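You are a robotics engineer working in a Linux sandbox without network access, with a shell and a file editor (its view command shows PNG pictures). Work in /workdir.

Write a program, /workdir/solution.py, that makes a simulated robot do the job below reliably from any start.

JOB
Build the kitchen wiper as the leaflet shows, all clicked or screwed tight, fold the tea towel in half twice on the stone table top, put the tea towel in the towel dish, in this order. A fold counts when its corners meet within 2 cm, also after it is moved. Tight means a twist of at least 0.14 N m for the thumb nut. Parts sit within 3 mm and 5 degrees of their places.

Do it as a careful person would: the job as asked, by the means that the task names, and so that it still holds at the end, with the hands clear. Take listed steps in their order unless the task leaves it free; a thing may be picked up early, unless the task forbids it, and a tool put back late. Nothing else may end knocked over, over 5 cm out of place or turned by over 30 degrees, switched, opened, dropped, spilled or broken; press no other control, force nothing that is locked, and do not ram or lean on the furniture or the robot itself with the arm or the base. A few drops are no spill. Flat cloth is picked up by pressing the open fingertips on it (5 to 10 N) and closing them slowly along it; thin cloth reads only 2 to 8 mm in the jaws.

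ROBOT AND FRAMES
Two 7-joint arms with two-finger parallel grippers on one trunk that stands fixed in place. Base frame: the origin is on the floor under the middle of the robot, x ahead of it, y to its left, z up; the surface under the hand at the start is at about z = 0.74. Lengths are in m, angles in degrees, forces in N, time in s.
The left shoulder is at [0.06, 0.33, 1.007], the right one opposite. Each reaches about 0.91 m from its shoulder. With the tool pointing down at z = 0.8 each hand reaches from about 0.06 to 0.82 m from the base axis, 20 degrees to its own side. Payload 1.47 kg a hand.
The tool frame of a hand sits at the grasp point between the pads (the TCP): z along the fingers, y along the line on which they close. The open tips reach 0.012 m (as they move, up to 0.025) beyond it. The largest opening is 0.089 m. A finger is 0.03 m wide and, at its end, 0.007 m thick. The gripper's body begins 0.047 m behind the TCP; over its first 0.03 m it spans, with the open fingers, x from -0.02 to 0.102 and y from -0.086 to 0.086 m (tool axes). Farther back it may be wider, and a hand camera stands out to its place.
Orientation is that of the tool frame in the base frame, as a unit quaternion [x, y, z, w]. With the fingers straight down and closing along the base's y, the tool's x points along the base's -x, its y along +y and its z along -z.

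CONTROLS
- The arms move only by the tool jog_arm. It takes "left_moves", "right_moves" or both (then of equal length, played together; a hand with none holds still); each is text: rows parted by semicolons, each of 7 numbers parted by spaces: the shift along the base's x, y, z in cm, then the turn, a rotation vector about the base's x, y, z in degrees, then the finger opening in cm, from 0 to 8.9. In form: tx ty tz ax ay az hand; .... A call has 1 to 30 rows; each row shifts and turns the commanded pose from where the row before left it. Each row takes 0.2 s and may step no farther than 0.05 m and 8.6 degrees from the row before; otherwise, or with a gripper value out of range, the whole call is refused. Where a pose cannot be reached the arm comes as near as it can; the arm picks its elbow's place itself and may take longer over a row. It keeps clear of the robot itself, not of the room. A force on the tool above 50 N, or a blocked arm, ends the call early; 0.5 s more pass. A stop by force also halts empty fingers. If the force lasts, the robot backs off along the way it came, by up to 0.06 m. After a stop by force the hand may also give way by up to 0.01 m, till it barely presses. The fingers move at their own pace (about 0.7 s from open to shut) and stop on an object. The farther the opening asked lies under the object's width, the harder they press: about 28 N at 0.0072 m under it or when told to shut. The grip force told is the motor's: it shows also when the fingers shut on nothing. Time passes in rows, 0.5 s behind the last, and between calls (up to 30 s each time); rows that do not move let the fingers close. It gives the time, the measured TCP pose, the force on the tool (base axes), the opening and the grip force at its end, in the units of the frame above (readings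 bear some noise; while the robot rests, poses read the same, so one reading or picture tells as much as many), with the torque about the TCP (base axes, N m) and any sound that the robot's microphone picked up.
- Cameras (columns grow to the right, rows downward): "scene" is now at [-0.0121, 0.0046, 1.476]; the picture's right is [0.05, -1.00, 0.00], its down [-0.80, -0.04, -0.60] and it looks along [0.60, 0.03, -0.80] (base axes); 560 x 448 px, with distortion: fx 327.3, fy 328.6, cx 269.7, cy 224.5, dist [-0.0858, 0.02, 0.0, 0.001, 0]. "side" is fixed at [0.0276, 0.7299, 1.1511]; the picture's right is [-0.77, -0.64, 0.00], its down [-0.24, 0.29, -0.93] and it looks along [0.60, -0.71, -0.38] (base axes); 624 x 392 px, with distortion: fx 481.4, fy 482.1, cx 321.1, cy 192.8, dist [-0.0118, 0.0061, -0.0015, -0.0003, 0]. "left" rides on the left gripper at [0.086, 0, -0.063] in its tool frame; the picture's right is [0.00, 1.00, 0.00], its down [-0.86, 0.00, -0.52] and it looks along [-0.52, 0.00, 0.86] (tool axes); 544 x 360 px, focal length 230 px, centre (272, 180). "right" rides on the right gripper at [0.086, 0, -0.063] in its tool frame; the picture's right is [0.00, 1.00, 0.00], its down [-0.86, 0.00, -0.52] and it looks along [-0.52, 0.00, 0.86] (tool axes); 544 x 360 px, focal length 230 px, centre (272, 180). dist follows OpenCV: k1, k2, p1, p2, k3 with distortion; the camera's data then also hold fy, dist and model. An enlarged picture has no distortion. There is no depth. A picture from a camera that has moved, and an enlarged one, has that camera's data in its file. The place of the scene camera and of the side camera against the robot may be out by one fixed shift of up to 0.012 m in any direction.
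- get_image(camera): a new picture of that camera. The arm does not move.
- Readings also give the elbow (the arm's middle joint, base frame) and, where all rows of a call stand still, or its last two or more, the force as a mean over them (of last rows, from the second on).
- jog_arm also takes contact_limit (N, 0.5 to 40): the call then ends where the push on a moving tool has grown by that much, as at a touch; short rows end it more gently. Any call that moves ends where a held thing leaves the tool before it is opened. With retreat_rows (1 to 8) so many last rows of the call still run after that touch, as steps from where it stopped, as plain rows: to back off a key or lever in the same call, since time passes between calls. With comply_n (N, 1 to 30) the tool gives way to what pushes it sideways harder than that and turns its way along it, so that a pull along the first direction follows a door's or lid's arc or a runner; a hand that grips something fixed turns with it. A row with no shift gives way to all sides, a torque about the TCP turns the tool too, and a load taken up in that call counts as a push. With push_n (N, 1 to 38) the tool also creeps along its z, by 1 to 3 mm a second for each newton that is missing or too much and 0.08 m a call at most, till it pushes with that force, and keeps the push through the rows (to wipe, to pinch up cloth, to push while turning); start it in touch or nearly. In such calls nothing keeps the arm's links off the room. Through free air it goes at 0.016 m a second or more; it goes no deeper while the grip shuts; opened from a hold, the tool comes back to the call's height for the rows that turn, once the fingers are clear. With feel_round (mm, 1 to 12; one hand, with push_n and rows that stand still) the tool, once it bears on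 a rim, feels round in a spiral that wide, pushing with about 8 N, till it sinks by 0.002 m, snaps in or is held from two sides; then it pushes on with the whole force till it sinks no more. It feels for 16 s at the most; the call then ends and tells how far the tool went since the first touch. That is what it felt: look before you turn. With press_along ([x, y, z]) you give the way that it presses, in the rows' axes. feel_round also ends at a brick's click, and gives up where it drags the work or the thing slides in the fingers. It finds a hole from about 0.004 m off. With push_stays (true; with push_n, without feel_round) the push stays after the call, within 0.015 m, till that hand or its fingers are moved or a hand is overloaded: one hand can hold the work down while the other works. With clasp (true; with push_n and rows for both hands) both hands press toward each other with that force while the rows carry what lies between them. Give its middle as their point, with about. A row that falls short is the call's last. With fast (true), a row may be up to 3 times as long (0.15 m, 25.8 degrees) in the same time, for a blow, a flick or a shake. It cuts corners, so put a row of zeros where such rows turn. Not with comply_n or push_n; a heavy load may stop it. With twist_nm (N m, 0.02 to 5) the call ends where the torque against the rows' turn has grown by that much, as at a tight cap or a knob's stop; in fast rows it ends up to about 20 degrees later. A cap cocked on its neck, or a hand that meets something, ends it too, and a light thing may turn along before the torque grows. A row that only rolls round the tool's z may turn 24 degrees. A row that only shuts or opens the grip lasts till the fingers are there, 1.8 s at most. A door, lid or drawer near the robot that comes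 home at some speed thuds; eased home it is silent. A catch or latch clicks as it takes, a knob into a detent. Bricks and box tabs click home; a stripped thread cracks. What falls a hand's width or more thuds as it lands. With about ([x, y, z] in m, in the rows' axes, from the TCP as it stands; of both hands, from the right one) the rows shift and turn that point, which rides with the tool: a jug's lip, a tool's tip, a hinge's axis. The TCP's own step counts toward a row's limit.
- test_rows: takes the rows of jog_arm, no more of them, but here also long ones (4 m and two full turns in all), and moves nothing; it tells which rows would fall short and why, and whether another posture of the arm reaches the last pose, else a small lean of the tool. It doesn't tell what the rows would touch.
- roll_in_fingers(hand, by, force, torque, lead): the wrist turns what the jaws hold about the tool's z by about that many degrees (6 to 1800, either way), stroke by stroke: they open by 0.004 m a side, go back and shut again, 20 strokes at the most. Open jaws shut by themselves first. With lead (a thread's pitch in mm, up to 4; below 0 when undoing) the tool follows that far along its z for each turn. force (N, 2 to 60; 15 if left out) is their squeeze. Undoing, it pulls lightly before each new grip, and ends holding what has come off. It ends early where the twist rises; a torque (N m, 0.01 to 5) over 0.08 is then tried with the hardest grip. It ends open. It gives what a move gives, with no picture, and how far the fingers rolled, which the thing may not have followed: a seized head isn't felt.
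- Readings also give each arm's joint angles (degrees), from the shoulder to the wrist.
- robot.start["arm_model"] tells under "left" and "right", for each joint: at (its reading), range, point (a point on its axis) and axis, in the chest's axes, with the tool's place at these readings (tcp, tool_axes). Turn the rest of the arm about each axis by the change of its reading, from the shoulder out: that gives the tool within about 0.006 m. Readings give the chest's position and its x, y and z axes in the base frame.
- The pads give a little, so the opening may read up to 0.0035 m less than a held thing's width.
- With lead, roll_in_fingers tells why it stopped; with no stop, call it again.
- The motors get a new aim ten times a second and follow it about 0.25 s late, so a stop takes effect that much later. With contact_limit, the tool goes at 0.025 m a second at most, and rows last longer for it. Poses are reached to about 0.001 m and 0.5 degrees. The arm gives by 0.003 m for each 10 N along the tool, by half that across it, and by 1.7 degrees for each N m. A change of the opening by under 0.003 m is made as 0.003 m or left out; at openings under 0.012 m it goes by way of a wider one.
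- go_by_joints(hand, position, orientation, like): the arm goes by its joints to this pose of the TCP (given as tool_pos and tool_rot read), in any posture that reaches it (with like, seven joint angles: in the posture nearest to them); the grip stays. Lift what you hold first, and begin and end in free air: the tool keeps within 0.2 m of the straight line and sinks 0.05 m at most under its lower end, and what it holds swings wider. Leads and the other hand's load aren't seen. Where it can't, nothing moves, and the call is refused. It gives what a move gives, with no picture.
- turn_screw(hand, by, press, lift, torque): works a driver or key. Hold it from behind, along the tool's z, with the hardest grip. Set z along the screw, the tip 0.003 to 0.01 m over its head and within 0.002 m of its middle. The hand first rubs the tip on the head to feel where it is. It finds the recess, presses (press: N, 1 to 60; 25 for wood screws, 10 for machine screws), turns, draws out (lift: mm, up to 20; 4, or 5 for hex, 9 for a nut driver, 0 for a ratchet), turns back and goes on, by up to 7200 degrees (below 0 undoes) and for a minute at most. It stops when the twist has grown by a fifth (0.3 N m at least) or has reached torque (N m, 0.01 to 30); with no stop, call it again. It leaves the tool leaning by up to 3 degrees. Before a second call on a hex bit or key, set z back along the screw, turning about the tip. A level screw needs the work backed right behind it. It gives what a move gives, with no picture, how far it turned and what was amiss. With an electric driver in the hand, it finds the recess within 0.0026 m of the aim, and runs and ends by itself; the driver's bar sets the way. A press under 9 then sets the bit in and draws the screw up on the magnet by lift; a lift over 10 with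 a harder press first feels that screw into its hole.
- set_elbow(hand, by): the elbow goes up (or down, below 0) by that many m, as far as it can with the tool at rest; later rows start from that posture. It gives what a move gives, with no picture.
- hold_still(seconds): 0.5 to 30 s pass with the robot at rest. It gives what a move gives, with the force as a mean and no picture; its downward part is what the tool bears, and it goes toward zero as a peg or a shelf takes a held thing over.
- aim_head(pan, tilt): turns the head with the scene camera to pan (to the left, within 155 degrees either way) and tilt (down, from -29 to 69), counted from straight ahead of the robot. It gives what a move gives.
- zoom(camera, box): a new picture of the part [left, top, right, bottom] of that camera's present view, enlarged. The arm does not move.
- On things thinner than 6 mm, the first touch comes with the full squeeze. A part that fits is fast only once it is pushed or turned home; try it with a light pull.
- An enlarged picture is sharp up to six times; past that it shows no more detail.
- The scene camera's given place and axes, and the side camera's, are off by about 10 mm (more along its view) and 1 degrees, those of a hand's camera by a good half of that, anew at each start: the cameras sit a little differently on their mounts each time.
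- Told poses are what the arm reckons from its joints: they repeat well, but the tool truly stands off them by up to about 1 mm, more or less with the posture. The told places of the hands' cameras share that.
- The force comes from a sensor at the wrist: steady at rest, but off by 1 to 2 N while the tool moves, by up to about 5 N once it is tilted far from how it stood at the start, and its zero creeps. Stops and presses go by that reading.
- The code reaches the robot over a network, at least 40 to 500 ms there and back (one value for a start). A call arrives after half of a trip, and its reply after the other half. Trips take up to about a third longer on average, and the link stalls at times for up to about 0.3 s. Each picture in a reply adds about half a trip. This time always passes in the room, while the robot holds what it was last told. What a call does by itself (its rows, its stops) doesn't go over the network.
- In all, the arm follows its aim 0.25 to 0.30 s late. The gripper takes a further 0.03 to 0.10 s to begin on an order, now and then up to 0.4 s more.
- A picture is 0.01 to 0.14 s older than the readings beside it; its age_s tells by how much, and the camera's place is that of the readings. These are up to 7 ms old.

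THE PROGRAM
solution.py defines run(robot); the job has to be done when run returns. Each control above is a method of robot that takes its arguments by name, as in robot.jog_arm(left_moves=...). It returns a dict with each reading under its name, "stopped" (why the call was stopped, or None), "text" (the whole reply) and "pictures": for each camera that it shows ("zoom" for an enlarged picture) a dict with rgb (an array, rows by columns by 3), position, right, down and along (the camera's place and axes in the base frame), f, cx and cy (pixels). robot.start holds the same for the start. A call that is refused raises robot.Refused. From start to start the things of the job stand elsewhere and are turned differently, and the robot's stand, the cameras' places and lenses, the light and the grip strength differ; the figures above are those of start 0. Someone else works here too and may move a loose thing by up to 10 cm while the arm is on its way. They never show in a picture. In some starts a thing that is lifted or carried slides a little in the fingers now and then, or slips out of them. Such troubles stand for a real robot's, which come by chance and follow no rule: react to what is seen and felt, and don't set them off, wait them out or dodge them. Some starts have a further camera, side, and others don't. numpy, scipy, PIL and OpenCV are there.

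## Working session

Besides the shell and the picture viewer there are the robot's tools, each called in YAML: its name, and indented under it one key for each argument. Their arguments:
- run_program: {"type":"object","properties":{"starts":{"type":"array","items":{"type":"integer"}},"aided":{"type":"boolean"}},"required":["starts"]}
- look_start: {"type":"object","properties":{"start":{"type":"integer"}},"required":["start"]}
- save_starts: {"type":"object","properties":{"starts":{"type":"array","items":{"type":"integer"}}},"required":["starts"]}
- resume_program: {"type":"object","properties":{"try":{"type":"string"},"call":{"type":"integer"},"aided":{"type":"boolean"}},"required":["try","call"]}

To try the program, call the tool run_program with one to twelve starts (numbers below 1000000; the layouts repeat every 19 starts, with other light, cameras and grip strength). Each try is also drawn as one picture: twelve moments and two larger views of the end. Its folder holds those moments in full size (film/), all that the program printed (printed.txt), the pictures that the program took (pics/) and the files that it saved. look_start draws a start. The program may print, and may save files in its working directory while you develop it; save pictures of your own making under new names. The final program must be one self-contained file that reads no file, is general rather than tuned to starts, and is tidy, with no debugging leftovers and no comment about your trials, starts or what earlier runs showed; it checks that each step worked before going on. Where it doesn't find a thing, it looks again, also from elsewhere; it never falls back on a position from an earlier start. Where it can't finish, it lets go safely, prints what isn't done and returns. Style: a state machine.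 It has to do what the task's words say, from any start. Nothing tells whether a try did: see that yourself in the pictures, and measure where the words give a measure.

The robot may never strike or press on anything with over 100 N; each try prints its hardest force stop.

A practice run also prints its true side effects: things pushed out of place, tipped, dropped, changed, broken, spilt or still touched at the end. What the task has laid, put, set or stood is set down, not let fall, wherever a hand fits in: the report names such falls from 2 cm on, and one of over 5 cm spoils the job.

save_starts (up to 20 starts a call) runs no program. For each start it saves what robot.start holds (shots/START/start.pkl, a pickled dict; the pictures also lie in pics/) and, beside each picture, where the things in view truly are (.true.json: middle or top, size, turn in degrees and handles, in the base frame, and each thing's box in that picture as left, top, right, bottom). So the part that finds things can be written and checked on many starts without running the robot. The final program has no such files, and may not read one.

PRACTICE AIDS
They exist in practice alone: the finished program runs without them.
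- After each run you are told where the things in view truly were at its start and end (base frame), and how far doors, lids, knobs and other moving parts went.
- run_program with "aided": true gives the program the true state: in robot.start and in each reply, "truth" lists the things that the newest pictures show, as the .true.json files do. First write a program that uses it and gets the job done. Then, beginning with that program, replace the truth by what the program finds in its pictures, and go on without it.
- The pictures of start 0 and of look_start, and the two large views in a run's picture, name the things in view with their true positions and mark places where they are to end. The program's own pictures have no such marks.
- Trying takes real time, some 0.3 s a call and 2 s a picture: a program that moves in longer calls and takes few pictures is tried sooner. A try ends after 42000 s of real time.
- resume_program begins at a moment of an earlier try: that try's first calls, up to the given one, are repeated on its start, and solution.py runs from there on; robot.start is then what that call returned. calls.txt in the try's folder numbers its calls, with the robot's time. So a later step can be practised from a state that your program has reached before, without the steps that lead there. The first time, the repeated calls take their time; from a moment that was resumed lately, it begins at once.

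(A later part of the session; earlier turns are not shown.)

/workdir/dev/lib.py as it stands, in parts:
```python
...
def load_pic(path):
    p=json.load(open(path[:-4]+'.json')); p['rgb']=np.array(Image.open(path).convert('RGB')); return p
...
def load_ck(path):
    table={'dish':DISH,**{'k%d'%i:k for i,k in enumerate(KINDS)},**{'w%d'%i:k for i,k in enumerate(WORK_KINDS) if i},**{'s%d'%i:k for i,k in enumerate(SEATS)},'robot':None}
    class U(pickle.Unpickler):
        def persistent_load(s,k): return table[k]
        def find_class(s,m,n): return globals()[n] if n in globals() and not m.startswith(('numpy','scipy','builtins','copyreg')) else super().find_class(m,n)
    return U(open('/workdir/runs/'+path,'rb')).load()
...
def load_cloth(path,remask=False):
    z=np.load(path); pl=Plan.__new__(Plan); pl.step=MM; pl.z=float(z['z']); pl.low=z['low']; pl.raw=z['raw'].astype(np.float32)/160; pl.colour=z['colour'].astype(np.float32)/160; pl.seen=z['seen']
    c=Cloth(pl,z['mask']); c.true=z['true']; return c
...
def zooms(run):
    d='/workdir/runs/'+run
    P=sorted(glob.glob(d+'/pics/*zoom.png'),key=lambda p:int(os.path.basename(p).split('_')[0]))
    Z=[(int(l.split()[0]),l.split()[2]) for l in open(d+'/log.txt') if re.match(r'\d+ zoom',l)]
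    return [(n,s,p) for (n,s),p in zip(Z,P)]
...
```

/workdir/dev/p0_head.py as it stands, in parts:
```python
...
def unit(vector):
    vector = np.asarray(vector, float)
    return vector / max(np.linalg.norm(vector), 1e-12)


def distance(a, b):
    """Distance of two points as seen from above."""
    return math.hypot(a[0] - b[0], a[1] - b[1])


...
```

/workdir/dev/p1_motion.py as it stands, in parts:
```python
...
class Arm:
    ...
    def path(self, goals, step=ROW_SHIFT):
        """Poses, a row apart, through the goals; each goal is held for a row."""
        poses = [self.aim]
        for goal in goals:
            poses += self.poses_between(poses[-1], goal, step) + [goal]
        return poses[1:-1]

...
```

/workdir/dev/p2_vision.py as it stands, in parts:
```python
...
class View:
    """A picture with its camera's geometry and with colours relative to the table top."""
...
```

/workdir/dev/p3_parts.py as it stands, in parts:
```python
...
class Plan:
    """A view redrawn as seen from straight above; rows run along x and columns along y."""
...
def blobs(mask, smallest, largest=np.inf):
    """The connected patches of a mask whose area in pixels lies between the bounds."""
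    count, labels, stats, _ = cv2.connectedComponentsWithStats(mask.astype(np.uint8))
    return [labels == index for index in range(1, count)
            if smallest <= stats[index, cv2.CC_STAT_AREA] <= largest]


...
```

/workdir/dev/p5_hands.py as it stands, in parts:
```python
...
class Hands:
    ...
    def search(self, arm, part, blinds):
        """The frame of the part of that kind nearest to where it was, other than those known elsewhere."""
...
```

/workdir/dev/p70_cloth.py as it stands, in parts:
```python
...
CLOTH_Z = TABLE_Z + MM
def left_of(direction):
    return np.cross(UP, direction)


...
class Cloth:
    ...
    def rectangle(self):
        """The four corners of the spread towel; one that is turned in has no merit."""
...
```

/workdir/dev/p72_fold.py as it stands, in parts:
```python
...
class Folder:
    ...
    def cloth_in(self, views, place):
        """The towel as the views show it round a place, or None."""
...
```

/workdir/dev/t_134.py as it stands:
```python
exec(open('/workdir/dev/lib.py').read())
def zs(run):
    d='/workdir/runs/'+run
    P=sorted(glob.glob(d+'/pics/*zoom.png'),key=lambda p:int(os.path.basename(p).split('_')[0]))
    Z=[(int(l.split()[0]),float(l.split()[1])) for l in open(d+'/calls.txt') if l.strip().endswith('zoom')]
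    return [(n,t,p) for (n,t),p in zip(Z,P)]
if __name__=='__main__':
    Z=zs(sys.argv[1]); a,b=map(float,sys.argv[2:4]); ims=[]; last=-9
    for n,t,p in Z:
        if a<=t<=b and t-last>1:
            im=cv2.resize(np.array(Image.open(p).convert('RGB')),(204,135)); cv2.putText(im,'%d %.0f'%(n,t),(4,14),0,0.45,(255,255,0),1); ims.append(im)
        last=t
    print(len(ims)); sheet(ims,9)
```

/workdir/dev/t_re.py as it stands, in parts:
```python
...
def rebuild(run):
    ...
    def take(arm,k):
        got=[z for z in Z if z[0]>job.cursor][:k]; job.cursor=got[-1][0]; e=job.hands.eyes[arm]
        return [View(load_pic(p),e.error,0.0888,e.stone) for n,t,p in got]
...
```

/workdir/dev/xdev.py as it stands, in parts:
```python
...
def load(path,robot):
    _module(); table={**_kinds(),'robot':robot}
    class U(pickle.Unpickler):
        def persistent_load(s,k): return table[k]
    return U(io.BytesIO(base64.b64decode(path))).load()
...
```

```bash
cd /workdir/dev; cat p71_towel.py
```

```text
# ---------------------------------------------------------------- handling cloth

NO_LEAN = np.zeros(3)
ARM_GAP, MAKE_ROOM, CLOTH_HOVER = 0.135, (0, 9, 18, 27), 0.055
PINCH_OPENING, PINCH_FORCE, PITCHES = 0.035, 8, (0, 7, -7, 14, -14)
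LANDING, FLAP = 0.007, 0.03
HANG, HANG_TILTS, HAUL_TILT, TUFT_HEIGHT = 0.23, (0, 15, 30), 30, 0.014


def fingertips(opening):
    """The corners of the fingers' ends, in the tool frame."""
    half = opening / 2 / MM + 7
    return block((-15, 15), (-half, half), (tip_length(opening) / MM,))


def tip_of(tool, opening=0.0):
    """The middle of the fingertips, at the height of their lowest edge."""
    tips = tool.world(fingertips(opening))
    return at_height(tips.mean(axis=0), tips[:, 2].min())


def tip_frame(tip, yaw, lean=NO_LEAN, opening=0.0):
    tool = tool_frame(np.zeros(3), yaw, lean)
    return tool.shifted(tip - tip_of(tool, opening))


def reaching(arm, tip, yaw, lean, least=0):
    """The pose with shut fingertips at a point, leant outwards as far as the arm needs it; else None."""
    for extra in range(least, 50, 3):
        pose = tip_frame(tip, yaw, lean + lean_towards(arm.azimuth(tip), extra))
        if can_take(arm, pose):
            return pose
        if arm.spare_reach(pose) == -1:
            break
    return None


def arms_gap(stage):
    """The distance between the two arms' middle lines when they have these poses."""
    balls = [arm.balls(pose) for arm, pose in stage.items()]
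    return spatial.distance.cdist(*balls).min() if len(balls) == 2 else np.inf


@dataclass
class Pinch:
    """Where and how a hand gathers a ridge of cloth; the ridge runs along `yaw`."""

    arm: Arm
    tip: np.ndarray
    yaw: float
    pitch: float
    opening: float

    @property
    def pose(self):
        return tip_frame(self.tip, self.yaw, lean_towards(self.yaw, self.pitch), self.opening)

    @property
    def cost(self):
        return abs(self.pitch) / 10 + abs(self.arm.roll(self.pose) - 180) / 90


def near_first(pinches):
    return sorted(pinches, key=lambda pinch: pinch.tip[0])


@dataclass
class Hold:
    """One hand or two on an edge or a crease of the towel.

    A stage of its way is (x, y, z, line, span, tilt): the middle between the fingertips, the bearing
    from the first hand to the second, their distance, and the fingers' lean to the left of that line.
    """

    pinches: list
    line: float
    span: float
    drop: float
    slack: float = 0.008

    @property
    def arms(self):
        return [pinch.arm for pinch in self.pinches]

    @property
    def start(self):
        tips = [pinch.tip for pinch in self.pinches]
        return np.array([*np.mean(tips, axis=0) + 0.03 * UP, self.line, min(distance(tips[0], tips[-1]), self.span), 0.0])

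    def poses(self, stage):
        """The hands' poses at a stage, or None if they cannot take it. The nearer one leans out of the other arm's way."""
        line, span, tilt = stage[3:]
        splay = np.clip((0.16 - span) / 0.003, 0, 20) * (len(self.pinches) - 1)
        for room in MAKE_ROOM:
            poses = {}
            for pinch, side in zip(self.pinches, (-1, 1)):
                yaw = line + 180 * round((pinch.yaw - self.line) / 180)
                offset, lean = side * span / 2 * heading(line), lean_towards(line + 90, tilt) + lean_towards(line, -side * splay)
                poses[pinch.arm] = reaching(pinch.arm, stage[:3] + offset, yaw, lean, room * (offset[0] < 0))
            if not all(poses.values()):
                break
            if arms_gap(poses) > ARM_GAP:
                return poses
        return None

    def way(self, *stages):
        """The poses at short steps through the stages."""
        yield self.poses(stages[0])
        for start, end in zip(stages, stages[1:]):
            count = math.ceil(max(np.linalg.norm((end - start)[:3]) / 0.06, *abs(end - start)[[3, 5]] / 15, 1))
            yield from map(self.poses, np.linspace(start, end, count + 1)[1:])


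@dataclass
class Lay:
    """A way to lay hanging cloth down: the hands move along `course` and finish at `end`.

    With `outside`, the cloth is first let down beside the table, at that x, so that the table's edge
    strokes it flat. With `unrolls`, the pinches, which leave a flap beyond the fingers, are unrolled at the end.
    """

    hold: Hold
    end: np.ndarray
    course: float
    line: float
    tilt: float = 0.0
    outside: float = None
    unrolls: bool = False

    @property
    def unrolling(self):
        return (FLAP + 0.012) * heading(self.course)

    @property
    def hanging(self):
        """Where the hands are when the cloth hangs free."""
        hold, ahead = self.hold, heading(self.course)
        if self.outside:
            run = (self.end[..., :1] - self.outside + hold.span / 2 * abs(ahead[1])) / ahead[0]
            return self.end - run * ahead + (hold.drop + 0.05) * UP
        return self.end - (hold.drop + 0.045) * ahead + (hold.drop + 0.015) * UP

    def stages(self, span):
        """From hanging free to landed; a last step back lays the flap beyond the fingers out ahead."""
        way = [self.hanging, self.hanging - 0.15 * UP if self.outside else (self.hanging + self.end) / 2]
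        beyond = self.end + (FLAP - 0.02) * (heading(self.course) + 1.15 * UP)
        way += [beyond, self.end - 0.003 * UP] if self.unrolls else [self.end]
        stages = [np.array([*middle, self.line, span, 0.0]) for middle in way]
        stages[-1][5] = self.tilt * np.sign(wrap(self.line - self.course))
        return stages

    def may_reach(self):
        """For each of many ends, whether the hands' distances from their shoulders leave a chance."""
        hold, chance = self.hold, True
        landing = (self.end + self.unrolling, 0.715) if self.unrolls else (self.end, 0.85)
        for (arm, side), (middles, farthest) in itertools.product(zip(hold.arms, (-1, 1)), (landing, (self.hanging, 0.88))):
            reach = np.hypot(*(middles + side * hold.span / 2 * heading(self.line) - arm.shoulder)[:, :2].T)
            chance &= (NEAREST < reach) & (reach < farthest)
        return chance

    def lands_upright(self):
        poses = self.hold.poses(self.stages(self.hold.span)[-1])
        return all(pose.tilt < 0.5 and can_take(arm, pose.shifted(self.unrolling))
                   for arm, pose in poses.items())

    @property
    def lift(self):
        start = self.hold.start
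        hanging = self.stages(start[4])[0]
        risen = start + 0.2 * (hanging - start)
        risen[2] = min(hanging[2], start[2] + 0.15)
        return [start, risen, hanging]

    def footprint(self, width):
        """Points on the place where the cloth will lie."""
        along, across = np.meshgrid(np.linspace(-self.hold.drop, 0.03 + 1.6 * FLAP * self.unrolls, 16),
                                    np.linspace(-width / 2, width / 2, 16))
        return Frame.level(self.end, self.course).world(np.c_[along.ravel(), across.ravel(), 0 * along.ravel()])


@dataclass
class Haul:
    """A way to lay hanging layers down so that they do not fan out.

    They are let down beside the table, at `outside` along x, and then drawn up over its edge
    along `course`, with the fingertips at `height`. The hand leans the way that it pulls:
    by `tilt` while they hang, and more and more on the way.
    """

    hold: Hold
    outside: float
    end: np.ndarray
    course: float
    line: float
    height: float
    tilt: float

    @property
    def stages(self):
        """From hanging free to landed."""
        ahead, side = heading(self.course), np.sign(wrap(self.line - self.course))
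        beside = at_height(self.end - (self.end[0] - self.outside) / ahead[0] * ahead, TABLE_Z)
        arrived = at_height(self.end - 0.6 * (TABLE_Z + self.height - self.end[2]) * ahead, TABLE_Z + self.height)
        way = ((beside + HANG * UP, self.tilt), (beside + self.height * UP, self.tilt), (arrived, HAUL_TILT), (self.end, HAUL_TILT))
        return [np.array([*tip, self.line, 0.0, side * tilt]) for tip, tilt in way]

    @property
    def lift(self):
        start, risen = self.hold.start, self.hold.start
        risen[2] = TABLE_Z + HANG
        return [start, risen, self.stages[0]]

    @property
    def way(self):
        return self.hold.way(*self.lift, *self.stages[1:])

    @property
    def cost(self):
        """It is best to turn the hand little, and to keep the wrist far from the ends of its turn."""
        strain = max(abs(arm.roll(pose) - 180) for stage in self.way for arm, pose in stage.items())
        return strain + abs(self.line - self.hold.line) / 2


class ClothHands:
    """Pinches, slides, hangs and lays down cloth."""

    def __init__(self, hands):
        self.hands, self.bench, self.body = hands, hands.bench, hands.body
        self.cloth = None
        self.obstacles = None
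        self.holders = []
        self.false_alarm = False
        self.pitches = PITCHES

    def is_free(self, stage, opening=0.0):
        """Whether the hands keep clear of each other and of the things on the table."""
        return bool(stage) and arms_gap(stage) > ARM_GAP and all(
            hand_gaps(pose, opening, self.obstacles).min() > 0.008 for pose in stage.values())

    def is_passable(self, way):
        before = None
        for stage in way:
            if not self.is_free(stage) or (before and any(
                    abs(arm.roll(stage[arm]) - arm.roll(before[arm])) > 90 for arm in stage)):
                return False
            before = stage
        return True

    def can_come(self, arm, stage):
        """Whether a hand gets from its parking place to its pose, and back, while the other one has its own."""
        parking = PARKING[arm.side]
        route = [parking, *self.hands.waypoints(arm, parking, stage[arm].raised(CLOTH_HOVER), TRAVEL_Z), stage[arm]]
        return all(arms_gap({**stage, arm: pose}) > ARM_GAP - 0.01
                   for start, end in zip(route, route[1:]) for pose in arm.poses_between(start, end, 0.04))

    def pinches(self, arm, tip, ridge, pitches=(), opening=PINCH_OPENING, z=CLOTH_Z):
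        """The ways in which a hand can pinch at a place, with its camera to either side."""
        found = []
        for turn, sign in ((0, 1), (180, -1)):
            ways = (Pinch(arm, at_height(tip, z), ridge + turn, sign * pitch, opening) for pitch in pitches or self.pitches)
            found += itertools.islice((way for way in ways if can_take(arm, way.pose.raised(CLOTH_HOVER))
                                       and self.is_free({arm: way.pose}, opening)), 1)
        return sorted(found, key=lambda pinch: pinch.cost)

    def pairs(self, tips, ridges):
        """The ways in which the two hands can pinch at two places, best first."""
        pairs = [pair for arms in (self.body.arms, self.body.arms[::-1])
                 for pair in itertools.product(*map(self.pinches, arms, tips, ridges)) if self.aside(*near_first(pair))]
        return sorted(pairs, key=lambda pair: sum(pinch.cost - 10 * pinch.tip[1] * pinch.arm.shoulder[1] for pinch in pair))

    def aside(self, pinch, other):
        """The pose in which a hand that has pinched leaves room for the other one, or None."""
        tilt = np.clip((0.24 - distance(pinch.tip, other.tip)) / 0.003, 0, 30)
        lean = lean_towards(pinch.yaw, pinch.pitch) + lean_towards(bearing(other.tip - pinch.tip), tilt)
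        poses = (reaching(pinch.arm, pinch.tip + 0.008 * UP, pinch.yaw, lean, room) for room in MAKE_ROOM)
        stages = ({pinch.arm: pose, other.arm: other.pose} for pose in poses if pose)
        return next((stage[pinch.arm] for stage in stages if arms_gap(stage) > ARM_GAP and self.can_come(other.arm, stage)), None)

    def hover(self, arm, pose, opening, alone):
        """Bring a hand over the towel, and make sure that the towel still lies as it was seen."""
        self.hands.go(arm, pose.raised(CLOTH_HOVER), opening, alone)
        cloth, place = self.cloth, at_height(tip_of(pose, opening), CLOTH_Z)
        plan = Plan(self.hands.eyes[arm].look([place], 0.09), place - 0.08, place + 0.08, cloth.plan.z, 2 * MM,
                    self.bench.blinds)
        steep = plan.seen & (plan.slant < 1.2)
        points, green = plan.points(steep), plan.mask("green")[steep]
        inside = cloth.plan.sample(ndimage.binary_erosion(cloth.green, iterations=4), points)
        outside = ~cloth.plan.sample(ndimage.binary_dilation(cloth.mask, iterations=6), points)
        mismatch = np.mean((inside & ~green) | (outside & green))
        log("  hover", round(mismatch, 3))
        if mismatch > 0.22 and not self.false_alarm:
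            self.false_alarm = True
            raise Lost("the towel seems to have been moved")

    def touch_down(self, arm, pose, force, thickness=0.012):
        if arm.lower(pose.raised(-0.005), force) > thickness + 0.005:
            raise Lost("the fingers met something on their way to the towel")

    def pinch(self, pinch):
        """Pinch up the cloth. Fingers that get a poor grip try again wider and harder, and after a miss more upright."""
        arm = pinch.arm
        self.gather(pinch, PINCH_FORCE)
        if not 0.0019 <= arm.width < 0.007 or arm.reading("finger_force") < 12:
            arm.stay(opening=arm.width + 0.012)
            arm.move(arm.aim.raised(0.015))
            self.gather(replace(pinch, opening=pinch.opening + 0.01), 10)
        self.pitches = PITCHES if arm.holds_something else PITCHES[:3]
        self.check_grip([arm], "did not pinch up the towel")

    def gather(self, pinch, force):
        """Press both fingertips evenly on the cloth and shut them along it."""
        arm = pinch.arm
        arm.reach(pinch.pose.raised(0.015), opening=pinch.opening)
        arm.stay(2)
        idle_force, idle_torque = arm.force, arm.torque
        self.touch_down(arm, pinch.pose, 3)
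        arm.push(force)
        for _ in range(4):
            tip, load = tip_of(arm.aim, pinch.opening), arm.force - idle_force
            torque = arm.torque - idle_torque - np.cross(tip - arm.aim.pos, load)
            uneven = torque @ heading(pinch.yaw) / max(load[2], 1) / (pinch.opening / 2 + 0.0035)
            log("  uneven", round(uneven, 2), (tip - pinch.tip) * 1000)
            if abs(uneven) < 0.45:
                break
            turn = turn_by(0.7 * np.clip(uneven, -1, 1) * heading(pinch.yaw))
            arm.move(Frame(tip + turn @ (arm.aim.pos - tip), turn @ arm.aim.axes), push_n=force)
            arm.stay(2, push_n=force)
        arm.shut_slowly(force)
        arm.back_off(0.006)

    def grip_ridge(self, pinch):
        """Put the open fingers round a standing ridge, just over the cloth, and shut them."""
        arm = pinch.arm
        arm.reach(pinch.pose.raised(0.025), opening=pinch.opening)
        if arm.lower(pinch.pose, 5) > 0.005:
            raise Lost("the fingers met something on their way to the towel")
        arm.stay(opening=0.0)
        self.check_grip([arm], "missed the ridge of the towel")

    def scoop(self, pinch, outwards):
        """Hold folded cloth down with one finger, and fold its crease up against that finger with the other."""
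        arm = pinch.arm
        tool = tool_frame(np.zeros(3), pinch.yaw, lean_towards(pinch.yaw, pinch.pitch) + lean_towards(outwards + 180, 4))
        side = -np.sign(tool.axes[:, 1] @ heading(outwards))
        openings = np.arange(pinch.opening, 0.0115, -0.004)
        poses = [tool.shifted(pinch.tip - tool.world([0, side * opening / 2, tip_length(opening)]))
                 for opening in [*openings, 0.006, 0.006]]
        self.hover(arm, poses[0], pinch.opening, alone=True)
        arm.reach(poses[0].raised(0.02))
        self.touch_down(arm, poses[0], 3)
        poses = [pose.raised(arm.pose.pos[2] - poses[0].pos[2]) for pose in poses[1:]]
        self.body.call("jog_arm", **{f"{arm.side}_moves": arm.rows(poses, [*openings, 0.0])})
        arm.aim, arm.opening = poses[-1], 0.0
        self.check_grip([arm], "did not scoop up the towel")
        if not 0.0036 < arm.width < 0.0058:
            raise Lost("the fingers did not catch the four layers of the towel evenly")

    def take(self, hold):
        """Make the pinches of a hold, one hand after the other."""
        first, *others = near_first(hold.pinches)
        self.hover(first.arm, first.pose, first.opening, alone=True)
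        self.pinch(first)
        for second in others:
            first.arm.move(self.aside(first, second), step=0.01)
            self.hands.go(second.arm, second.pose.raised(CLOTH_HOVER), second.opening, alone=False)
            self.pinch(second)

    def check_grip(self, arms, failure="lost the towel"):
        for arm in arms:
            if not arm.holds_something:
                raise Lost(f"the {arm.side} hand {failure}")
            if arm not in self.holders:
                self.holders.append(arm)

    def follow(self, hold, stages, step):
        way = [stage for stage in hold.way(*stages) if stage]
        stopped = self.body.move_together(way, step)["stopped"]
        self.check_grip(hold.arms)
        if stopped or any(np.linalg.norm(arm.pose.pos - goal.pos) > 0.012 for arm, goal in way[-1].items()):
            for arm in hold.arms:
                arm.aim = arm.pose
            raise Setback("the towel did not get where it was carried")

    def stretch(self, hold, stage):
        """Draw the hands apart until the cloth between them is taut; returns their distance."""
        taut = stage.copy()
        taut[4] = hold.span + hold.slack
        self.body.play({arm: [arm.aim] * 2 for arm in hold.arms})
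        self.body.move_together([hold.poses(taut) or hold.poses(stage)], 0.001, contact_limit=1.5)
        self.check_grip(hold.arms)
        return distance(*(tip_of(arm.pose) for arm in hold.arms))

    def carry_out(self, lay):
        """Pinch the towel, let it hang, lay it down and let go."""
        hold = lay.hold
        self.take(hold)
        self.follow(hold, lay.lift, 0.025)
        span = self.stretch(hold, lay.lift[-1]) if len(hold.pinches) == 2 else 0.0
        shot(self.body, "hang")
        self.follow(hold, lay.stages(span), 0.012)
        shot(self.body, "laid")
        if lay.unrolls:
            self.unpinch(hold.arms, PINCH_OPENING, lay.unrolling)
        else:
            self.release()

    def hang_and_haul(self, haul):
        hold, (arm,) = haul.hold, haul.hold.arms
        self.follow(hold, haul.lift, 0.02)
        arm.stay(5)
        gaps(self.body, "hang", haul)
        self.follow(hold, haul.stages[:2], 0.025)
        shot(self.body, "beside")
        self.follow(hold, haul.stages[1:3], 0.012)
        gaps(self.body, "hauled", haul)
        if arm.lower(hold.poses(haul.stages[3])[arm], 4, 0.012) > 0.008:
            raise Lost("the fingers met something where the towel was to lie")
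        gaps(self.body, "landed", haul)

    def unpinch(self, arms, opening, shift=0.0):
        """Undo pinches: press on the cloth, and open the fingers while they draw it on by a shift."""
        self.holders = []
        for arm in arms:
            arm.lower(arm.aim.raised(-0.008), 2)
        self.body.play({arm: [arm.aim] * 2 for arm in arms}, push_n=5)
        shares = np.linspace(0, 1, 9)[1:]
        openings = list(np.interp(shares, (0.125, 1), (0.013, opening + 0.006)))
        moves = {f"{arm.side}_moves": arm.rows([arm.aim.shifted(share * shift) for share in shares], openings) for arm in arms}
        self.body.call("jog_arm", push_n=5, **moves)
        for arm in arms:
            arm.aim, arm.opening = arm.pose, openings[-1]
        shot(self.body, "unrolled")
        for arm in arms:
            arm.back_off(0.04)

    def release(self):
        """Open the fingers a little and draw them off the cloth along their length."""
        arms, self.holders = self.holders, []
        for arm in arms:
            arm.opening = arm.width + 0.012
        self.body.play({arm: [arm.aim] for arm in arms})
        for back, up in ((0.035, 0.0), (0.0, 0.03)):
            stage = {arm: arm.within_reach(arm.aim.shifted(up * UP - back * arm.aim.axes[:, 2])) for arm in arms}
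            self.body.move_together([stage], 0.01)

    def put_down(self):
        """Lay whatever the hands still hold of the towel on the table, and let go of it."""
        arms = self.holders
        if not arms:
            return
        tip = np.mean([tip_of(arm.aim) for arm in arms], axis=0)
        if tip[2] > TABLE_Z + 0.03 or tip[0] < self.bench.front:
            over = np.array([self.bench.front + 0.1, np.clip(tip[1], -0.1, 0.1), max(tip[2], TABLE_Z + 0.07)])
            shifts = [at_height(tip, over[2]) - tip, over - tip]
            self.body.move_together([{arm: arm.aim.shifted(shift) for arm in arms} for shift in shifts], 0.02)
            shift = np.array([0.15, 0.0, TABLE_Z + TUFT_HEIGHT - over[2]])
            self.body.move_together([{arm: arm.aim.shifted(shift) for arm in arms}], 0.012, contact_limit=5)
        self.release()

    def presses(self, arm, start, end, turn=0.0):
        """The poses with which shut fingers can slide cloth from one place to another and turn it, with their costs."""
        found = []
        for roll, tilt in itertools.product((180, 120, 240), (0, 15, 30)):
            yaw, lean = arm.azimuth(start) + roll, lean_towards(arm.azimuth(start), tilt)
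            poses = [tip_frame(at_height(start, CLOTH_Z), yaw, lean), tip_frame(at_height(end, CLOTH_Z), yaw + turn, lean)]
            if all(can_take(arm, pose.raised(CLOTH_HOVER)) and self.is_free({arm: pose}) for pose in poses):
                found.append((tilt + abs(roll - 180) / 10, arm, *poses))
        return found if min(start[0], end[0]) > self.bench.front + 0.005 else []

    def begin_strokes(self, strokes, thickness):
        """Set shut fingers on the towel at the start of each stroke; returns each hand's end pose, counted from there."""
        ways = [way for arms in (self.body.arms, self.body.arms[::-1])
                for way in itertools.product(*(self.presses(arm, *stroke) for arm, stroke in zip(arms, strokes)))]
        for way in sorted(ways, key=lambda way: sum(cost + 50 * distance(pose.pos, arm.shoulder) for cost, arm, pose, _ in way)):
            stage = {arm: start for _, arm, start, _ in way}
            if arms_gap(stage) > ARM_GAP + 0.02 and all(self.can_come(arm, stage) for arm in stage):
                break
        else:
            return {}
        for index, (arm, start) in enumerate(stage.items()):
            self.hover(arm, start, 0.0, alone=index == 0)
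        for arm, start in stage.items():
            arm.reach(start.raised(thickness + 0.003))
            self.touch_down(arm, start, 2, thickness)
        return {arm: end.shifted(-start.pos) for _, arm, start, end in way}

    def slide(self, *strokes, thickness=0.012):
        """Slide places on the towel over the table, each from a start to an end; returns whether the hands can."""
        ends = self.begin_strokes(strokes, thickness)
        if ends:
            self.body.play({arm: [arm.aim] * 2 for arm in ends}, push_n=4)
            self.body.move_together([{arm: end.shifted(arm.aim.pos) for arm, end in ends.items()}],
                                    0.004 if len(ends) == 2 else 0.01, push_n=4)
        for arm in ends:
            arm.back_off(0.04)
        return bool(ends)

    def brush(self, start, end, clearance=0.0025):
        """Sweep shut fingers along just over the cloth, and press it flat at the end; returns whether a hand can."""
        ends = self.begin_strokes([(start, end)], 0.012)
        for arm, pose in ends.items():
            over = arm.pose.raised(clearance)
            arm.move(over, pose.shifted(over.pos), step=0.005)
            arm.lower(arm.aim.raised(-0.005), 3)
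            arm.back_off(0.04)
        return bool(ends)
```

```bash
cd /workdir/dev; grep -n "def seen" -A14 xj.py xdev.py | cut -c1-220 | head -30; grep -n "def rectangle" -A22 p70_cloth.py; grep -n "def dog_ears" -B1 -A22 p70_cloth.py; grep -n "^class Corner" -A22 p70_cloth.py; ls -d ../runs/07*; ls ../runs/072_start107/pics | wc -l
```

```text
xj.py:22:def seen(b,cl):
xj.py-23-    try: _seen(b,cl)
xj.py-24-    except Exception: log(traceback.format_exc())
xj.py-25-def _seen(b,cl):
xj.py-26-    SHOT[0]+=1; pl=cl.plan; im=np.clip(pl.raw*200,0,255).astype(np.uint8); im[~pl.seen]=0
xj.py-27-    for q in pl.pixels(cl.outline[::2]).round().astype(int): im[q[1],q[0]]=(255,255,0)
xj.py-28-    P=lambda p:tuple(pl.pixels(p).round().astype(int).tolist())
xj.py-29-    for k in cl.corners:
xj.py-30-        cv2.line(im,P(k.pos),P(k.pos+0.02*k.onward),(255,0,0),1); cv2.line(im,P(k.pos),P(k.pos+0.02*k.backward),(0,0,255),1)
xj.py-31-    c,t=corners(b); txt='%.2f '%cl.lies_open
xj.py-32-    if t:
xj.py-33-        for i,q in enumerate(c): cv2.circle(im,P(q),2,[(255,0,0),(0,255,255),(0,0,255),(255,0,255)][i],-1)
xj.py-34-        D=lambda i,j:round(1000*np.linalg.norm(c[i]-c[j])); d=[D(0,1),D(2,3),D(1,2),D(0,3),D(0,2),D(1,3)]
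xj.py-35-        log('RESULT seen',cl.middle[:2].round(3),'open %.2f/%.2f'%(cl.lies_open,t['lies_open']),'merits',[(round(float(k.merit),2),round(1000*distance(k.pos,cl.outline[cl.nearest(k.pos)]),1)) for k in cl.corners
xj.py-36-    else: log('RESULT seen',cl.middle[:2].round(3),'open %.2f/0'%cl.lies_open,'merits',[round(float(k.merit),2) for k in cl.corners])
188:    def rectangle(self):
189-        """The four corners of the spread towel; one that is turned in has no merit."""
190-        box, corners = self.box(0.0), []
191-        for back, pos, on in zip(np.roll(box, 1, axis=0), box, np.roll(box, -1, axis=0)):
192-            index, way = self.nearest(pos), 1 if distance(on, pos) < distance(back, pos) else -1
193-            is_filled = (self.outline[index] - pos) @ unit(self.middle - pos) < 0.006
194-            guess = Corner(pos, unit(on - pos), unit(back - pos), index, way, 0.1 * is_filled)
195-            found = [corner for corner in self.corners if corner.way == way and distance(corner.pos, pos) < 0.12]
196-            corners.append(max([guess, *found], key=lambda corner: corner.merit))
197-        return corners
198-
199-    def find_dog_ears(self):
200-        """Where just the tip of a corner is missing from the spread towel: its place, and the way inwards from there."""
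201-        ears = []
202-        for index in map(self.nearest, self.box(0.0)):
203-            (point, onward, stray), (other_point, backward, other_stray) = (
204-                fitted_line(self.along(index, 20 * way, 70 * way)) for way in (1, -1))
205-            if abs(onward @ backward) < 0.35 and max(stray, other_stray) < 0.002:
206-                tip, inwards = crossing(point, onward, other_point, backward), unit(onward + backward)
207-                if 0.0085 < np.min((self.outline - tip) @ inwards) < 0.025:
208-                    ears.append((tip, inwards))
209-        return ears
210-
27:class Corner:
28-    """A bend in the towel's outline, and the directions in which the outline goes on and back from it.
29-
30-    `index` is its place on the outline. `merit` tells how much it looks like one of the cloth's own
31-    corners, and `way` is 1 if the short edge of such a corner follows it on the outline, else -1.
32-    """
33-
34-    pos: np.ndarray
35-    onward: np.ndarray
36-    backward: np.ndarray
37-    index: int
38-    way: int
39-    merit: float = 0.0
40-
41-    def inside(self, inset):
42-        return self.pos + inset * (self.onward + self.backward)
43-
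44-
45-@dataclass(eq=False)
46-class Edge:
47-    """A stretch of the outline that is taken for an edge of the cloth or a part of one.
48-
49-    `grain` is 1 where the stripes run along it, as on a short edge, and -1 where they meet it squarely.
../runs/070_start76
../runs/070_start77
../runs/070_start79
../runs/070_start80
../runs/070_start82
../runs/070_start85
../runs/070_start87
../runs/070_start88
../runs/070_start89
../runs/070_start90
../runs/070_start93
../runs/070_start94
../runs/071_start100
../runs/071_start101
../runs/071_start102
../runs/071_start103
../runs/071_start104
../runs/071_start105
../runs/071_start106
../runs/071_start95
../runs/071_start96
../runs/071_start97
../runs/071_start98
../runs/071_start99
../runs/072_start107
../runs/072_start108
../runs/072_start109
../runs/072_start110
../runs/072_start111
../runs/072_start112
../runs/072_start113
../runs/072_start114
../runs/072_start115
../runs/072_start116
../runs/072_start117
../runs/072_start118
../runs/073_start119
../runs/073_start120
../runs/073_start121
../runs/073_start122
../runs/073_start123
../runs/073_start124
../runs/073_start125
../runs/073_start126
../runs/073_start127
../runs/073_start128
../runs/073_start129
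../runs/073_start130
../runs/074_start131
../runs/074_start132
../runs/074_start133
../runs/074_start134
../runs/074_start135
../runs/074_start136
../runs/074_start137
../runs/074_start138
../runs/074_start139
../runs/074_start140
../runs/074_start141
../runs/074_start142
../runs/075_start162
../runs/075_start163
../runs/075_start164
../runs/075_start165
../runs/075_start166
../runs/075_start167
../runs/075_start168
../runs/075_start169
../runs/075_start170
../runs/075_start171
../runs/075_start172
../runs/075_start173
../runs/076_start18
../runs/077_start18
../runs/078_start143
../runs/078_start144
../runs/078_start145
../runs/078_start146
../runs/078_start147
../runs/078_start148
../runs/078_start149
../runs/078_start150
../runs/078_start151
../runs/078_start152
../runs/078_start153
../runs/078_start154
../runs/079_start111
../runs/079_start131
../runs/079_start145
../runs/079_start163
../runs/079_start164
../runs/079_start169
../runs/079_start183
../runs/079_start193
../runs/079_start195
../runs/079_start197
../runs/079_start199
../runs/079_start202
430
```

```bash
cd /workdir/dev; cat > t_cu1.py <<'EOF'
exec(open('/workdir/dev/t_re.py').read())
log=lambda *a:0
out=[]
def add(name,V,c,T,nxt):
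    for k in c.rectangle():
        t=None if T is None else T[np.argmin([distance(q,k.pos) for q in T])]
        ps=[functools.reduce(Plan.take_in,[Plan(v,k.pos-0.06,k.pos+0.06,CLOTH_Z,0.0005) for v in side]) for side in (V[:3],V[3:])]
        out.append(dict(name=name,nxt=nxt,pos=k.pos,on=k.onward,back=k.backward,merit=k.merit,true=t,cams=[V[0].camera.pos,V[3].camera.pos],col=[(p.colour*160).clip(0,255).astype(np.uint8) for p in ps],seen=[p.seen for p in ps]))
for pat in sys.argv[2:]:
  for d in sorted(glob.glob(f'/workdir/runs/{pat}_start*')):
    run=os.path.basename(d); pl=sorted(glob.glob(d+'/s*_plan.npz'),key=lambda p:int(re.search(r's(\d+)_plan',p).group(1)))
    L=open(d+'/log.txt').read().split('\n'); cks=[l.split()[1] for l in L if l.startswith('CHECKPOINT') and 'look_at_towel' in l]
    if not cks: continue
    job=load_ck(run+'/ck%04d.pkl'%int(cks[0])); e=job.hands.eyes[job.body.right]; Z=zooms(run); n=k=0
    for i,l in enumerate(L):
        if re.match(r'\d+ zoom',l): n=int(l.split()[0])
        if l.startswith('RESULT seen') and k<len(pl):
            k+=1; nxt=next((m.split()[1] for m in L[i:] if m.startswith('STATE') and 'smooth' not in m),'')
            T=np.load(pl[k-1])['true']
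            if float(re.search(r'open (\d\.\d\d)',l).group(1))>0.9 and T.shape==(4,3) and (nxt.startswith('fold_l') or T[:,2].max()>0.745):
                V=[View(load_pic(p),e.error,0.0888,e.stone) for c,s,p in [z for z in Z if z[0]<=n][-6:]]
                add('%s:%d'%(run,k),V,load_cloth(pl[k-1]),T,nxt)
pickle.dump(out,open(sys.argv[1],'wb')); print(len(out))
EOF
(timeout 560 python3 t_cu1.py /tmp/cuA.pkl 075 079 073 > /tmp/a.txt 2>&1 &) ; timeout 560 python3 t_cu1.py /tmp/cuB.pkl 070 071 072 2>&1 | tail -3; sleep 5; tail -3 /tmp/a.txt; python3 t_curl.py 070 071 072 073 | grep -o -E "^[0-9_]+|[0-9]+(<[-0-9,]*>)?FL.*" | tr '\n' ' ' | sed 's/ 07/\n07/g' | cut -c1-130
```

```text
308
328
070_76 99<0,1,4,1>FL 50<0,3,8,12>C[10] 24<1,0,8,3>S[9] 24<6,4,12,7>
070_77 99FL 50<1,0,2,4>C[12] 26<4,3,1,0>S[12] 27<10,9,5,4>
070_79 99FL 50<2,1,1,4>C[7] 26<6,4,1,0>S[10] 26<10,9,5,4>
070_80 99FL 50<2,1,4,6>C[8] 26<5,4,1,0>S[8] 26<9,7,6,4>
070_82 100<0,0,0,9>FL 50C[7] 25
070_85 100FL 50<1,0,0,4>C[13] 26<3,3,0,0>S 26<3,4,0,0>S[37] 27<8,10,4,4>
070_88 98<1,0,0,5>FL 49<3,1,0,2>C[9] 25<6,4,1,0>S[10] 25<11,10,5,4>
070_90 98<0,0,9,0>FL 49C[9] 25<6,6,4,0>S[14] 25<12,9,10,4>
070_93 98FL 49C[31] 24<3,2,28,3>S[7] 24<5,4,9,6>
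070_94 98FL 49<3,3,2,0>C[10] 24<1,1,4,3>S[10] 25<5,4,8,7>
072_107 100<0,0,0,8>FL 51<4,3,4,16>C[10] 26<9,7,1,0>S[11] 26<14,12,5,4>
072_108 98FL 48C[9] 25<4,3,1,0>S[12] 26<7,9,5,4>
072_109 99FL 50C[10] 24<1,0,3,2>S[12] 24<5,4,7,6>
072_110 100FL 50C[9] 24<0,0,3,2>S[11] 25<6,4,6,7>
072_111 98<0,0,10,6>FL 49<0,2,15,0>C[19] 24<1,0,19,3>S[20] 24<6,5,19,7>
072_112 100<0,0,3,1>FL 50<1,0,2,6>C[12] 26<3,3,0,0>S[11] 26<8,9,5,4>
072_113 100FL 50C[13] 24<0,0,3,3>S[9] 25<5,4,7,7>
072_114 99FL 50<0,3,2,0>C[190] 32
072_115 99<0,0,2,11>FL 50<3,1,4,13>C[9] 26<5,4,1,0>S[9] 26<11,10,5,4>
072_116 100FL 50<2,0,0,3>C[11] 26<4,3,1,0>S[9] 26<9,9,5,4>
072_117
073_119 100FL 50C[6] 24<1,1,5,3>S[9] 25<6,5,9,7>
073_120 99FL 49C[18] 24<1,0,3,2>S[11] 25<6,4,8,7>
073_121 98FL 50<1,3,1,0>C[10] 24<1,0,4,2>S[7] 24<6,4,7,6>
073_122 99FL 51<0,4,1,0>C[10] 25<1,1,6,2>S[9] 24<5,4,11,6>
073_123 99FL 49<0,3,0,17>C[8] 25<1,0,2,3>S[13] 25<5,4,6,6>
073_124 99FL 50C[10] 25<4,3,2,0>S[11] 26<8,9,5,4>
073_125 98FL 50<3,3,1,0>C 48<4,3,1,0>C[17] 25<0,0,5,1>
073_126 100FL 50C[8] 25<5,3,1,0>S[8] 26<9,8,6,4>
073_127 99FL 50<1,1,3,2>C[8] 24<1,0,6,5>S[9] 24<6,5,11,10>
073_128 100<0,4,0,1>FL 50C[10] 26<9,2,1,0>S[18] 26<14,6,5,4>
073_129 98<0,2,6,0>FL 49<2,0,0,4>C[12] 26<6,4,3,0>S[12] 26<8,8,8,4>
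073_130 99FL 50C[8] 26<4,3,1,0>S[11] 26<8,9,5,4> 
```

```bash
cd /workdir/dev; cat > t_cu3.py <<'EOF'
exec(open('/workdir/dev/t_cu1.py').read().split('for pat in')[0])
for run in sys.argv[2:]:
    job=rebuild(run); F=job.folder; Z=zs(run); N=[n for n,t,p in Z]
    C={int(l.split()[0]):l.split()[-1] for l in open(f'/workdir/runs/{run}/calls.txt') if l[0].isdigit()}
    got=0
    for i in range(len(N)-6,0,-1):
        if N[i+2]==N[i]+2 and N[i+5]==N[i+3]+2 and N[i+3]-N[i+2]<=3 and (i+7>=len(N) or N[i+7]!=N[i+6]+1):
            job.cursor=N[i]-1; V=job.take(job.body.right,6); c=F.cloth_in(V,np.array([0.55,V[0].camera.pos[1]+0.2,0.74]))
            if c and c.lies_open>0.9:
                add('%s:%d'%(run,N[i]),V,c,None,'fold_l'); break
pickle.dump(out,open(sys.argv[1],'wb')); print(len(out))
EOF
cat > t_cu2.py <<'EOF'
exec(open('/workdir/dev/lib.py').read())
D=sum((pickle.load(open(f,'rb')) for f in sorted(glob.glob('/tmp/cu?.pkl'))),[])
def tips(d):
    out=-unit(d['on']+d['back']); R=[]
    for col,seen in zip(d['col'],d['seen']):
        c=col.astype(np.float32)/160; m=(c[...,1]<0.68)&(c[...,0]<c[...,1]+0.06)&seen
        b=blobs(m,400)
        if not b or not seen[100:140,100:140].all(): return None
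        P=np.c_[d['pos'][:2]-0.06+0.0005*np.argwhere(np.any(b,axis=0))]; P=np.c_[P,np.full(len(P),CLOTH_Z)]
        P=P[np.hypot(*(P-d['pos'])[:,:2].T)<0.035]
        if not len(P): return None
        s=P@out; R.append(P[s>s.max()-0.0015].mean(axis=0))
    return R
if __name__=='__main__':
  rows=[]
  for d in D:
    R=tips(d)
    if R is None: print('none',d['name']); continue
    base=d['cams'][1]-d['cams'][0]; dv=R[0]-R[1]; H=d['cams'][0][2]-CLOTH_Z
    h=dv@unit(base)*H/np.linalg.norm(base)
    rows.append((d['name'],-1 if d['true'] is None else (d['true'][2]-.741)*1000,h*1000,dv@left_of(unit(base))*1000,d['merit'],d['nxt'][:6]))
  A=np.array([r[1:5] for r in rows]); F=np.array([r[5]=='fold_l' for r in rows])
  for lo,hi in ((-0.9,1),(1,3),(3,5),(5,7),(7,10),(10,13),(13,40)):
    s=(A[:,0]>=lo)&(A[:,0]<hi)&(A[:,3]>0); print(lo,hi,s.sum(),np.percentile(A[s,1],(0,5,25,50,75,95,100)).round(1),np.percentile(abs(A[s,2]),(50,95)).round(1))
  for r in rows:
    if r[1]==-1: print(r[0],np.round(r[2:5],1))
EOF
timeout 500 python3 t_cu3.py /tmp/cuC.pkl 080_start160 078_start145 | tail -1; python3 t_cu2.py
```

```text
8
none 075_start162:7
none 075_start162:7
none 075_start163:5
none 075_start163:5
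none 075_start163:13
none 075_start163:13
none 075_start163:14
none 075_start163:14
none 075_start164:5
none 075_start164:5
none 075_start164:7
none 075_start164:7
none 075_start164:8
none 075_start164:8
none 075_start164:9
none 075_start164:9
none 075_start164:10
none 075_start164:10
none 075_start164:11
none 075_start164:11
none 075_start164:12
none 075_start164:12
none 075_start164:13
none 075_start164:13
none 075_start164:14
none 075_start164:14
none 075_start165:9
none 075_start165:9
none 075_start165:27
none 075_start165:28
none 075_start165:29
none 075_start166:8
none 075_start166:8
none 075_start166:18
none 075_start166:18
none 075_start166:19
none 075_start166:19
none 075_start166:20
none 075_start166:20
none 075_start167:5
none 075_start167:5
none 075_start168:3
none 075_start168:3
none 075_start168:5
none 075_start168:5
none 075_start168:10
none 075_start168:10
none 075_start168:12
none 075_start168:12
none 075_start169:5
none 075_start169:5
none 075_start169:6
none 075_start169:6
none 075_start169:8
none 075_start169:8
none 075_start169:17
none 075_start169:17
none 075_start169:18
none 075_start169:18
none 075_start169:19
none 075_start169:19
none 075_start170:13
none 075_start170:13
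none 075_start171:6
none 075_start171:14
none 075_start171:14
none 075_start172:3
none 075_start172:6
none 075_start172:6
none 075_start173:4
none 075_start173:5
none 075_start173:23
none 075_start173:23
none 075_start173:24
none 075_start173:24
none 079_start111:12
none 079_start111:12
none 079_start131:9
none 079_start131:9
none 079_start145:9
none 079_start145:9
none 079_start163:3
none 079_start163:3
none 079_start163:11
none 079_start163:11
none 079_start164:12
none 079_start164:12
none 079_start169:10
none 079_start169:10
none 079_start169:19
none 079_start169:19
none 079_start169:20
none 079_start169:20
none 079_start183:15
none 079_start183:15
none 079_start193:8
none 079_start193:8
none 079_start193:14
none 079_start193:14
none 079_start193:15
none 079_start193:15
none 079_start195:5
none 079_start195:5
none 079_start197:5
none 079_start197:5
none 079_start197:21
none 079_start197:21
none 079_start199:8
none 079_start199:8
none 079_start202:3
none 079_start202:3
none 079_start202:12
none 079_start202:12
none 079_start202:13
none 079_start202:13
none 079_start202:14
none 079_start202:14
none 073_start119:6
none 073_start119:6
none 073_start120:6
none 073_start120:6
none 073_start121:5
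none 073_start121:5
none 073_start122:8
none 073_start122:8
none 073_start123:7
none 073_start123:7
none 073_start124:8
none 073_start124:8
none 073_start125:6
none 073_start125:6
none 073_start126:7
none 073_start126:7
none 073_start127:3
none 073_start127:3
none 073_start127:4
none 073_start127:4
none 073_start127:5
none 073_start127:5
none 073_start127:6
none 073_start127:7
none 073_start127:7
none 073_start127:10
none 073_start127:10
none 073_start128:4
none 073_start128:8
none 073_start128:8
none 073_start129:3
none 073_start129:3
none 073_start129:4
none 073_start129:4
none 073_start129:5
none 073_start129:5
none 073_start130:5
none 073_start130:5
none 070_start76:4
none 070_start76:4
none 070_start76:18
none 070_start76:18
none 070_start76:19
none 070_start76:20
none 070_start76:20
none 070_start76:21
none 070_start76:22
none 070_start76:22
none 070_start76:23
none 070_start76:23
none 070_start76:24
none 070_start76:24
none 070_start76:25
none 070_start76:25
none 070_start76:26
none 070_start76:26
none 070_start77:8
none 070_start77:8
none 070_start79:6
none 070_start79:6
none 070_start80:11
none 070_start80:11
none 070_start80:21
none 070_start80:21
none 070_start80:23
none 070_start80:23
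none 070_start80:25
none 070_start80:25
none 070_start80:26
none 070_start80:26
none 070_start80:27
none 070_start80:27
none 070_start82:4
none 070_start82:4
none 070_start82:5
none 070_start82:5
none 070_start82:16
none 070_start82:16
none 070_start85:9
none 070_start85:9
none 070_start85:23
none 070_start88:3
none 070_start88:3
none 070_start88:18
none 070_start88:18
none 070_start90:11
none 070_start90:11
none 070_start90:12
none 070_start90:12
none 070_start90:13
none 070_start90:13
none 070_start90:14
none 070_start90:14
none 070_start90:15
none 070_start90:15
none 070_start90:16
none 070_start90:16
none 070_start93:6
none 070_start93:6
none 070_start93:27
none 070_start93:27
none 070_start93:28
none 070_start93:29
none 070_start93:30
none 070_start93:30
none 070_start93:31
none 070_start93:31
none 070_start93:32
none 070_start93:32
none 070_start93:33
none 070_start93:33
none 070_start93:34
none 070_start93:34
none 070_start94:9
none 070_start94:9
none 070_start94:26
none 070_start94:26
none 072_start107:4
none 072_start107:4
none 072_start107:5
none 072_start107:5
none 072_start107:7
none 072_start107:8
none 072_start107:10
none 072_start107:10
none 072_start107:11
none 072_start107:11
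none 072_start108:3
none 072_start108:3
none 072_start108:5
none 072_start108:5
none 072_start109:10
none 072_start109:10
none 072_start110:10
none 072_start110:10
none 072_start110:25
none 072_start110:26
none 072_start110:26
none 072_start110:27
none 072_start110:27
none 072_start110:28
none 072_start110:28
none 072_start110:29
none 072_start110:29
none 072_start111:3
none 072_start111:3
none 072_start111:4
none 072_start111:5
none 072_start111:5
none 072_start111:6
none 072_start111:6
none 072_start111:15
none 072_start111:15
none 072_start111:16
none 072_start111:16
none 072_start112:5
none 072_start112:5
none 072_start112:8
none 072_start112:8
none 072_start113:6
none 072_start113:6
none 072_start114:4
none 072_start114:4
none 072_start115:4
none 072_start115:4
none 072_start115:6
none 072_start115:6
none 072_start115:7
none 072_start115:7
none 072_start115:8
none 072_start115:8
none 072_start115:24
none 072_start115:24
none 072_start115:25
none 072_start115:25
none 072_start116:10
none 072_start116:10
none 072_start117:19
none 072_start117:19
none 072_start117:20
none 072_start117:20
none 072_start117:21
none 072_start117:21
none 080_start160:614
none 080_start160:614
none 078_start145:734
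none 078_start145:734
-0.9 1 211 [-101.1   -3.4   -1.4   -0.3    0.7    5.6   33.5] [ 0.6 20.7]
1 3 34 [-19.   -2.6   0.6   1.1   1.9   2.8   4. ] [0.4 1.2]
3 5 6 [ 1.7  1.8  2.7  4.3  4.4 15.6 19.4] [0.4 0.6]
5 7 18 [ 1.6  2.2  4.   5.2  6.1  9.8 21.1] [0.4 6. ]
7 10 17 [ 3.7  4.4  6.   6.9  7.8 15.6 42.3] [0.5 4.9]
10 13 7 [6.9 7.1 7.6 7.6 8.6 9.3 9.4] [0.4 0.6]
13 40 9 [-5.9  0.8 11.  11.6 13.3 16.6 16.9] [0.2 2.3]
080_start160:614 [-1.   0.3  0.9]
080_start160:614 [ 0.9 -1.   0.9]
078_start145:734 [ 1.9 -1.1  0.9]
078_start145:734 [17.4 -0.4  0.9]
```

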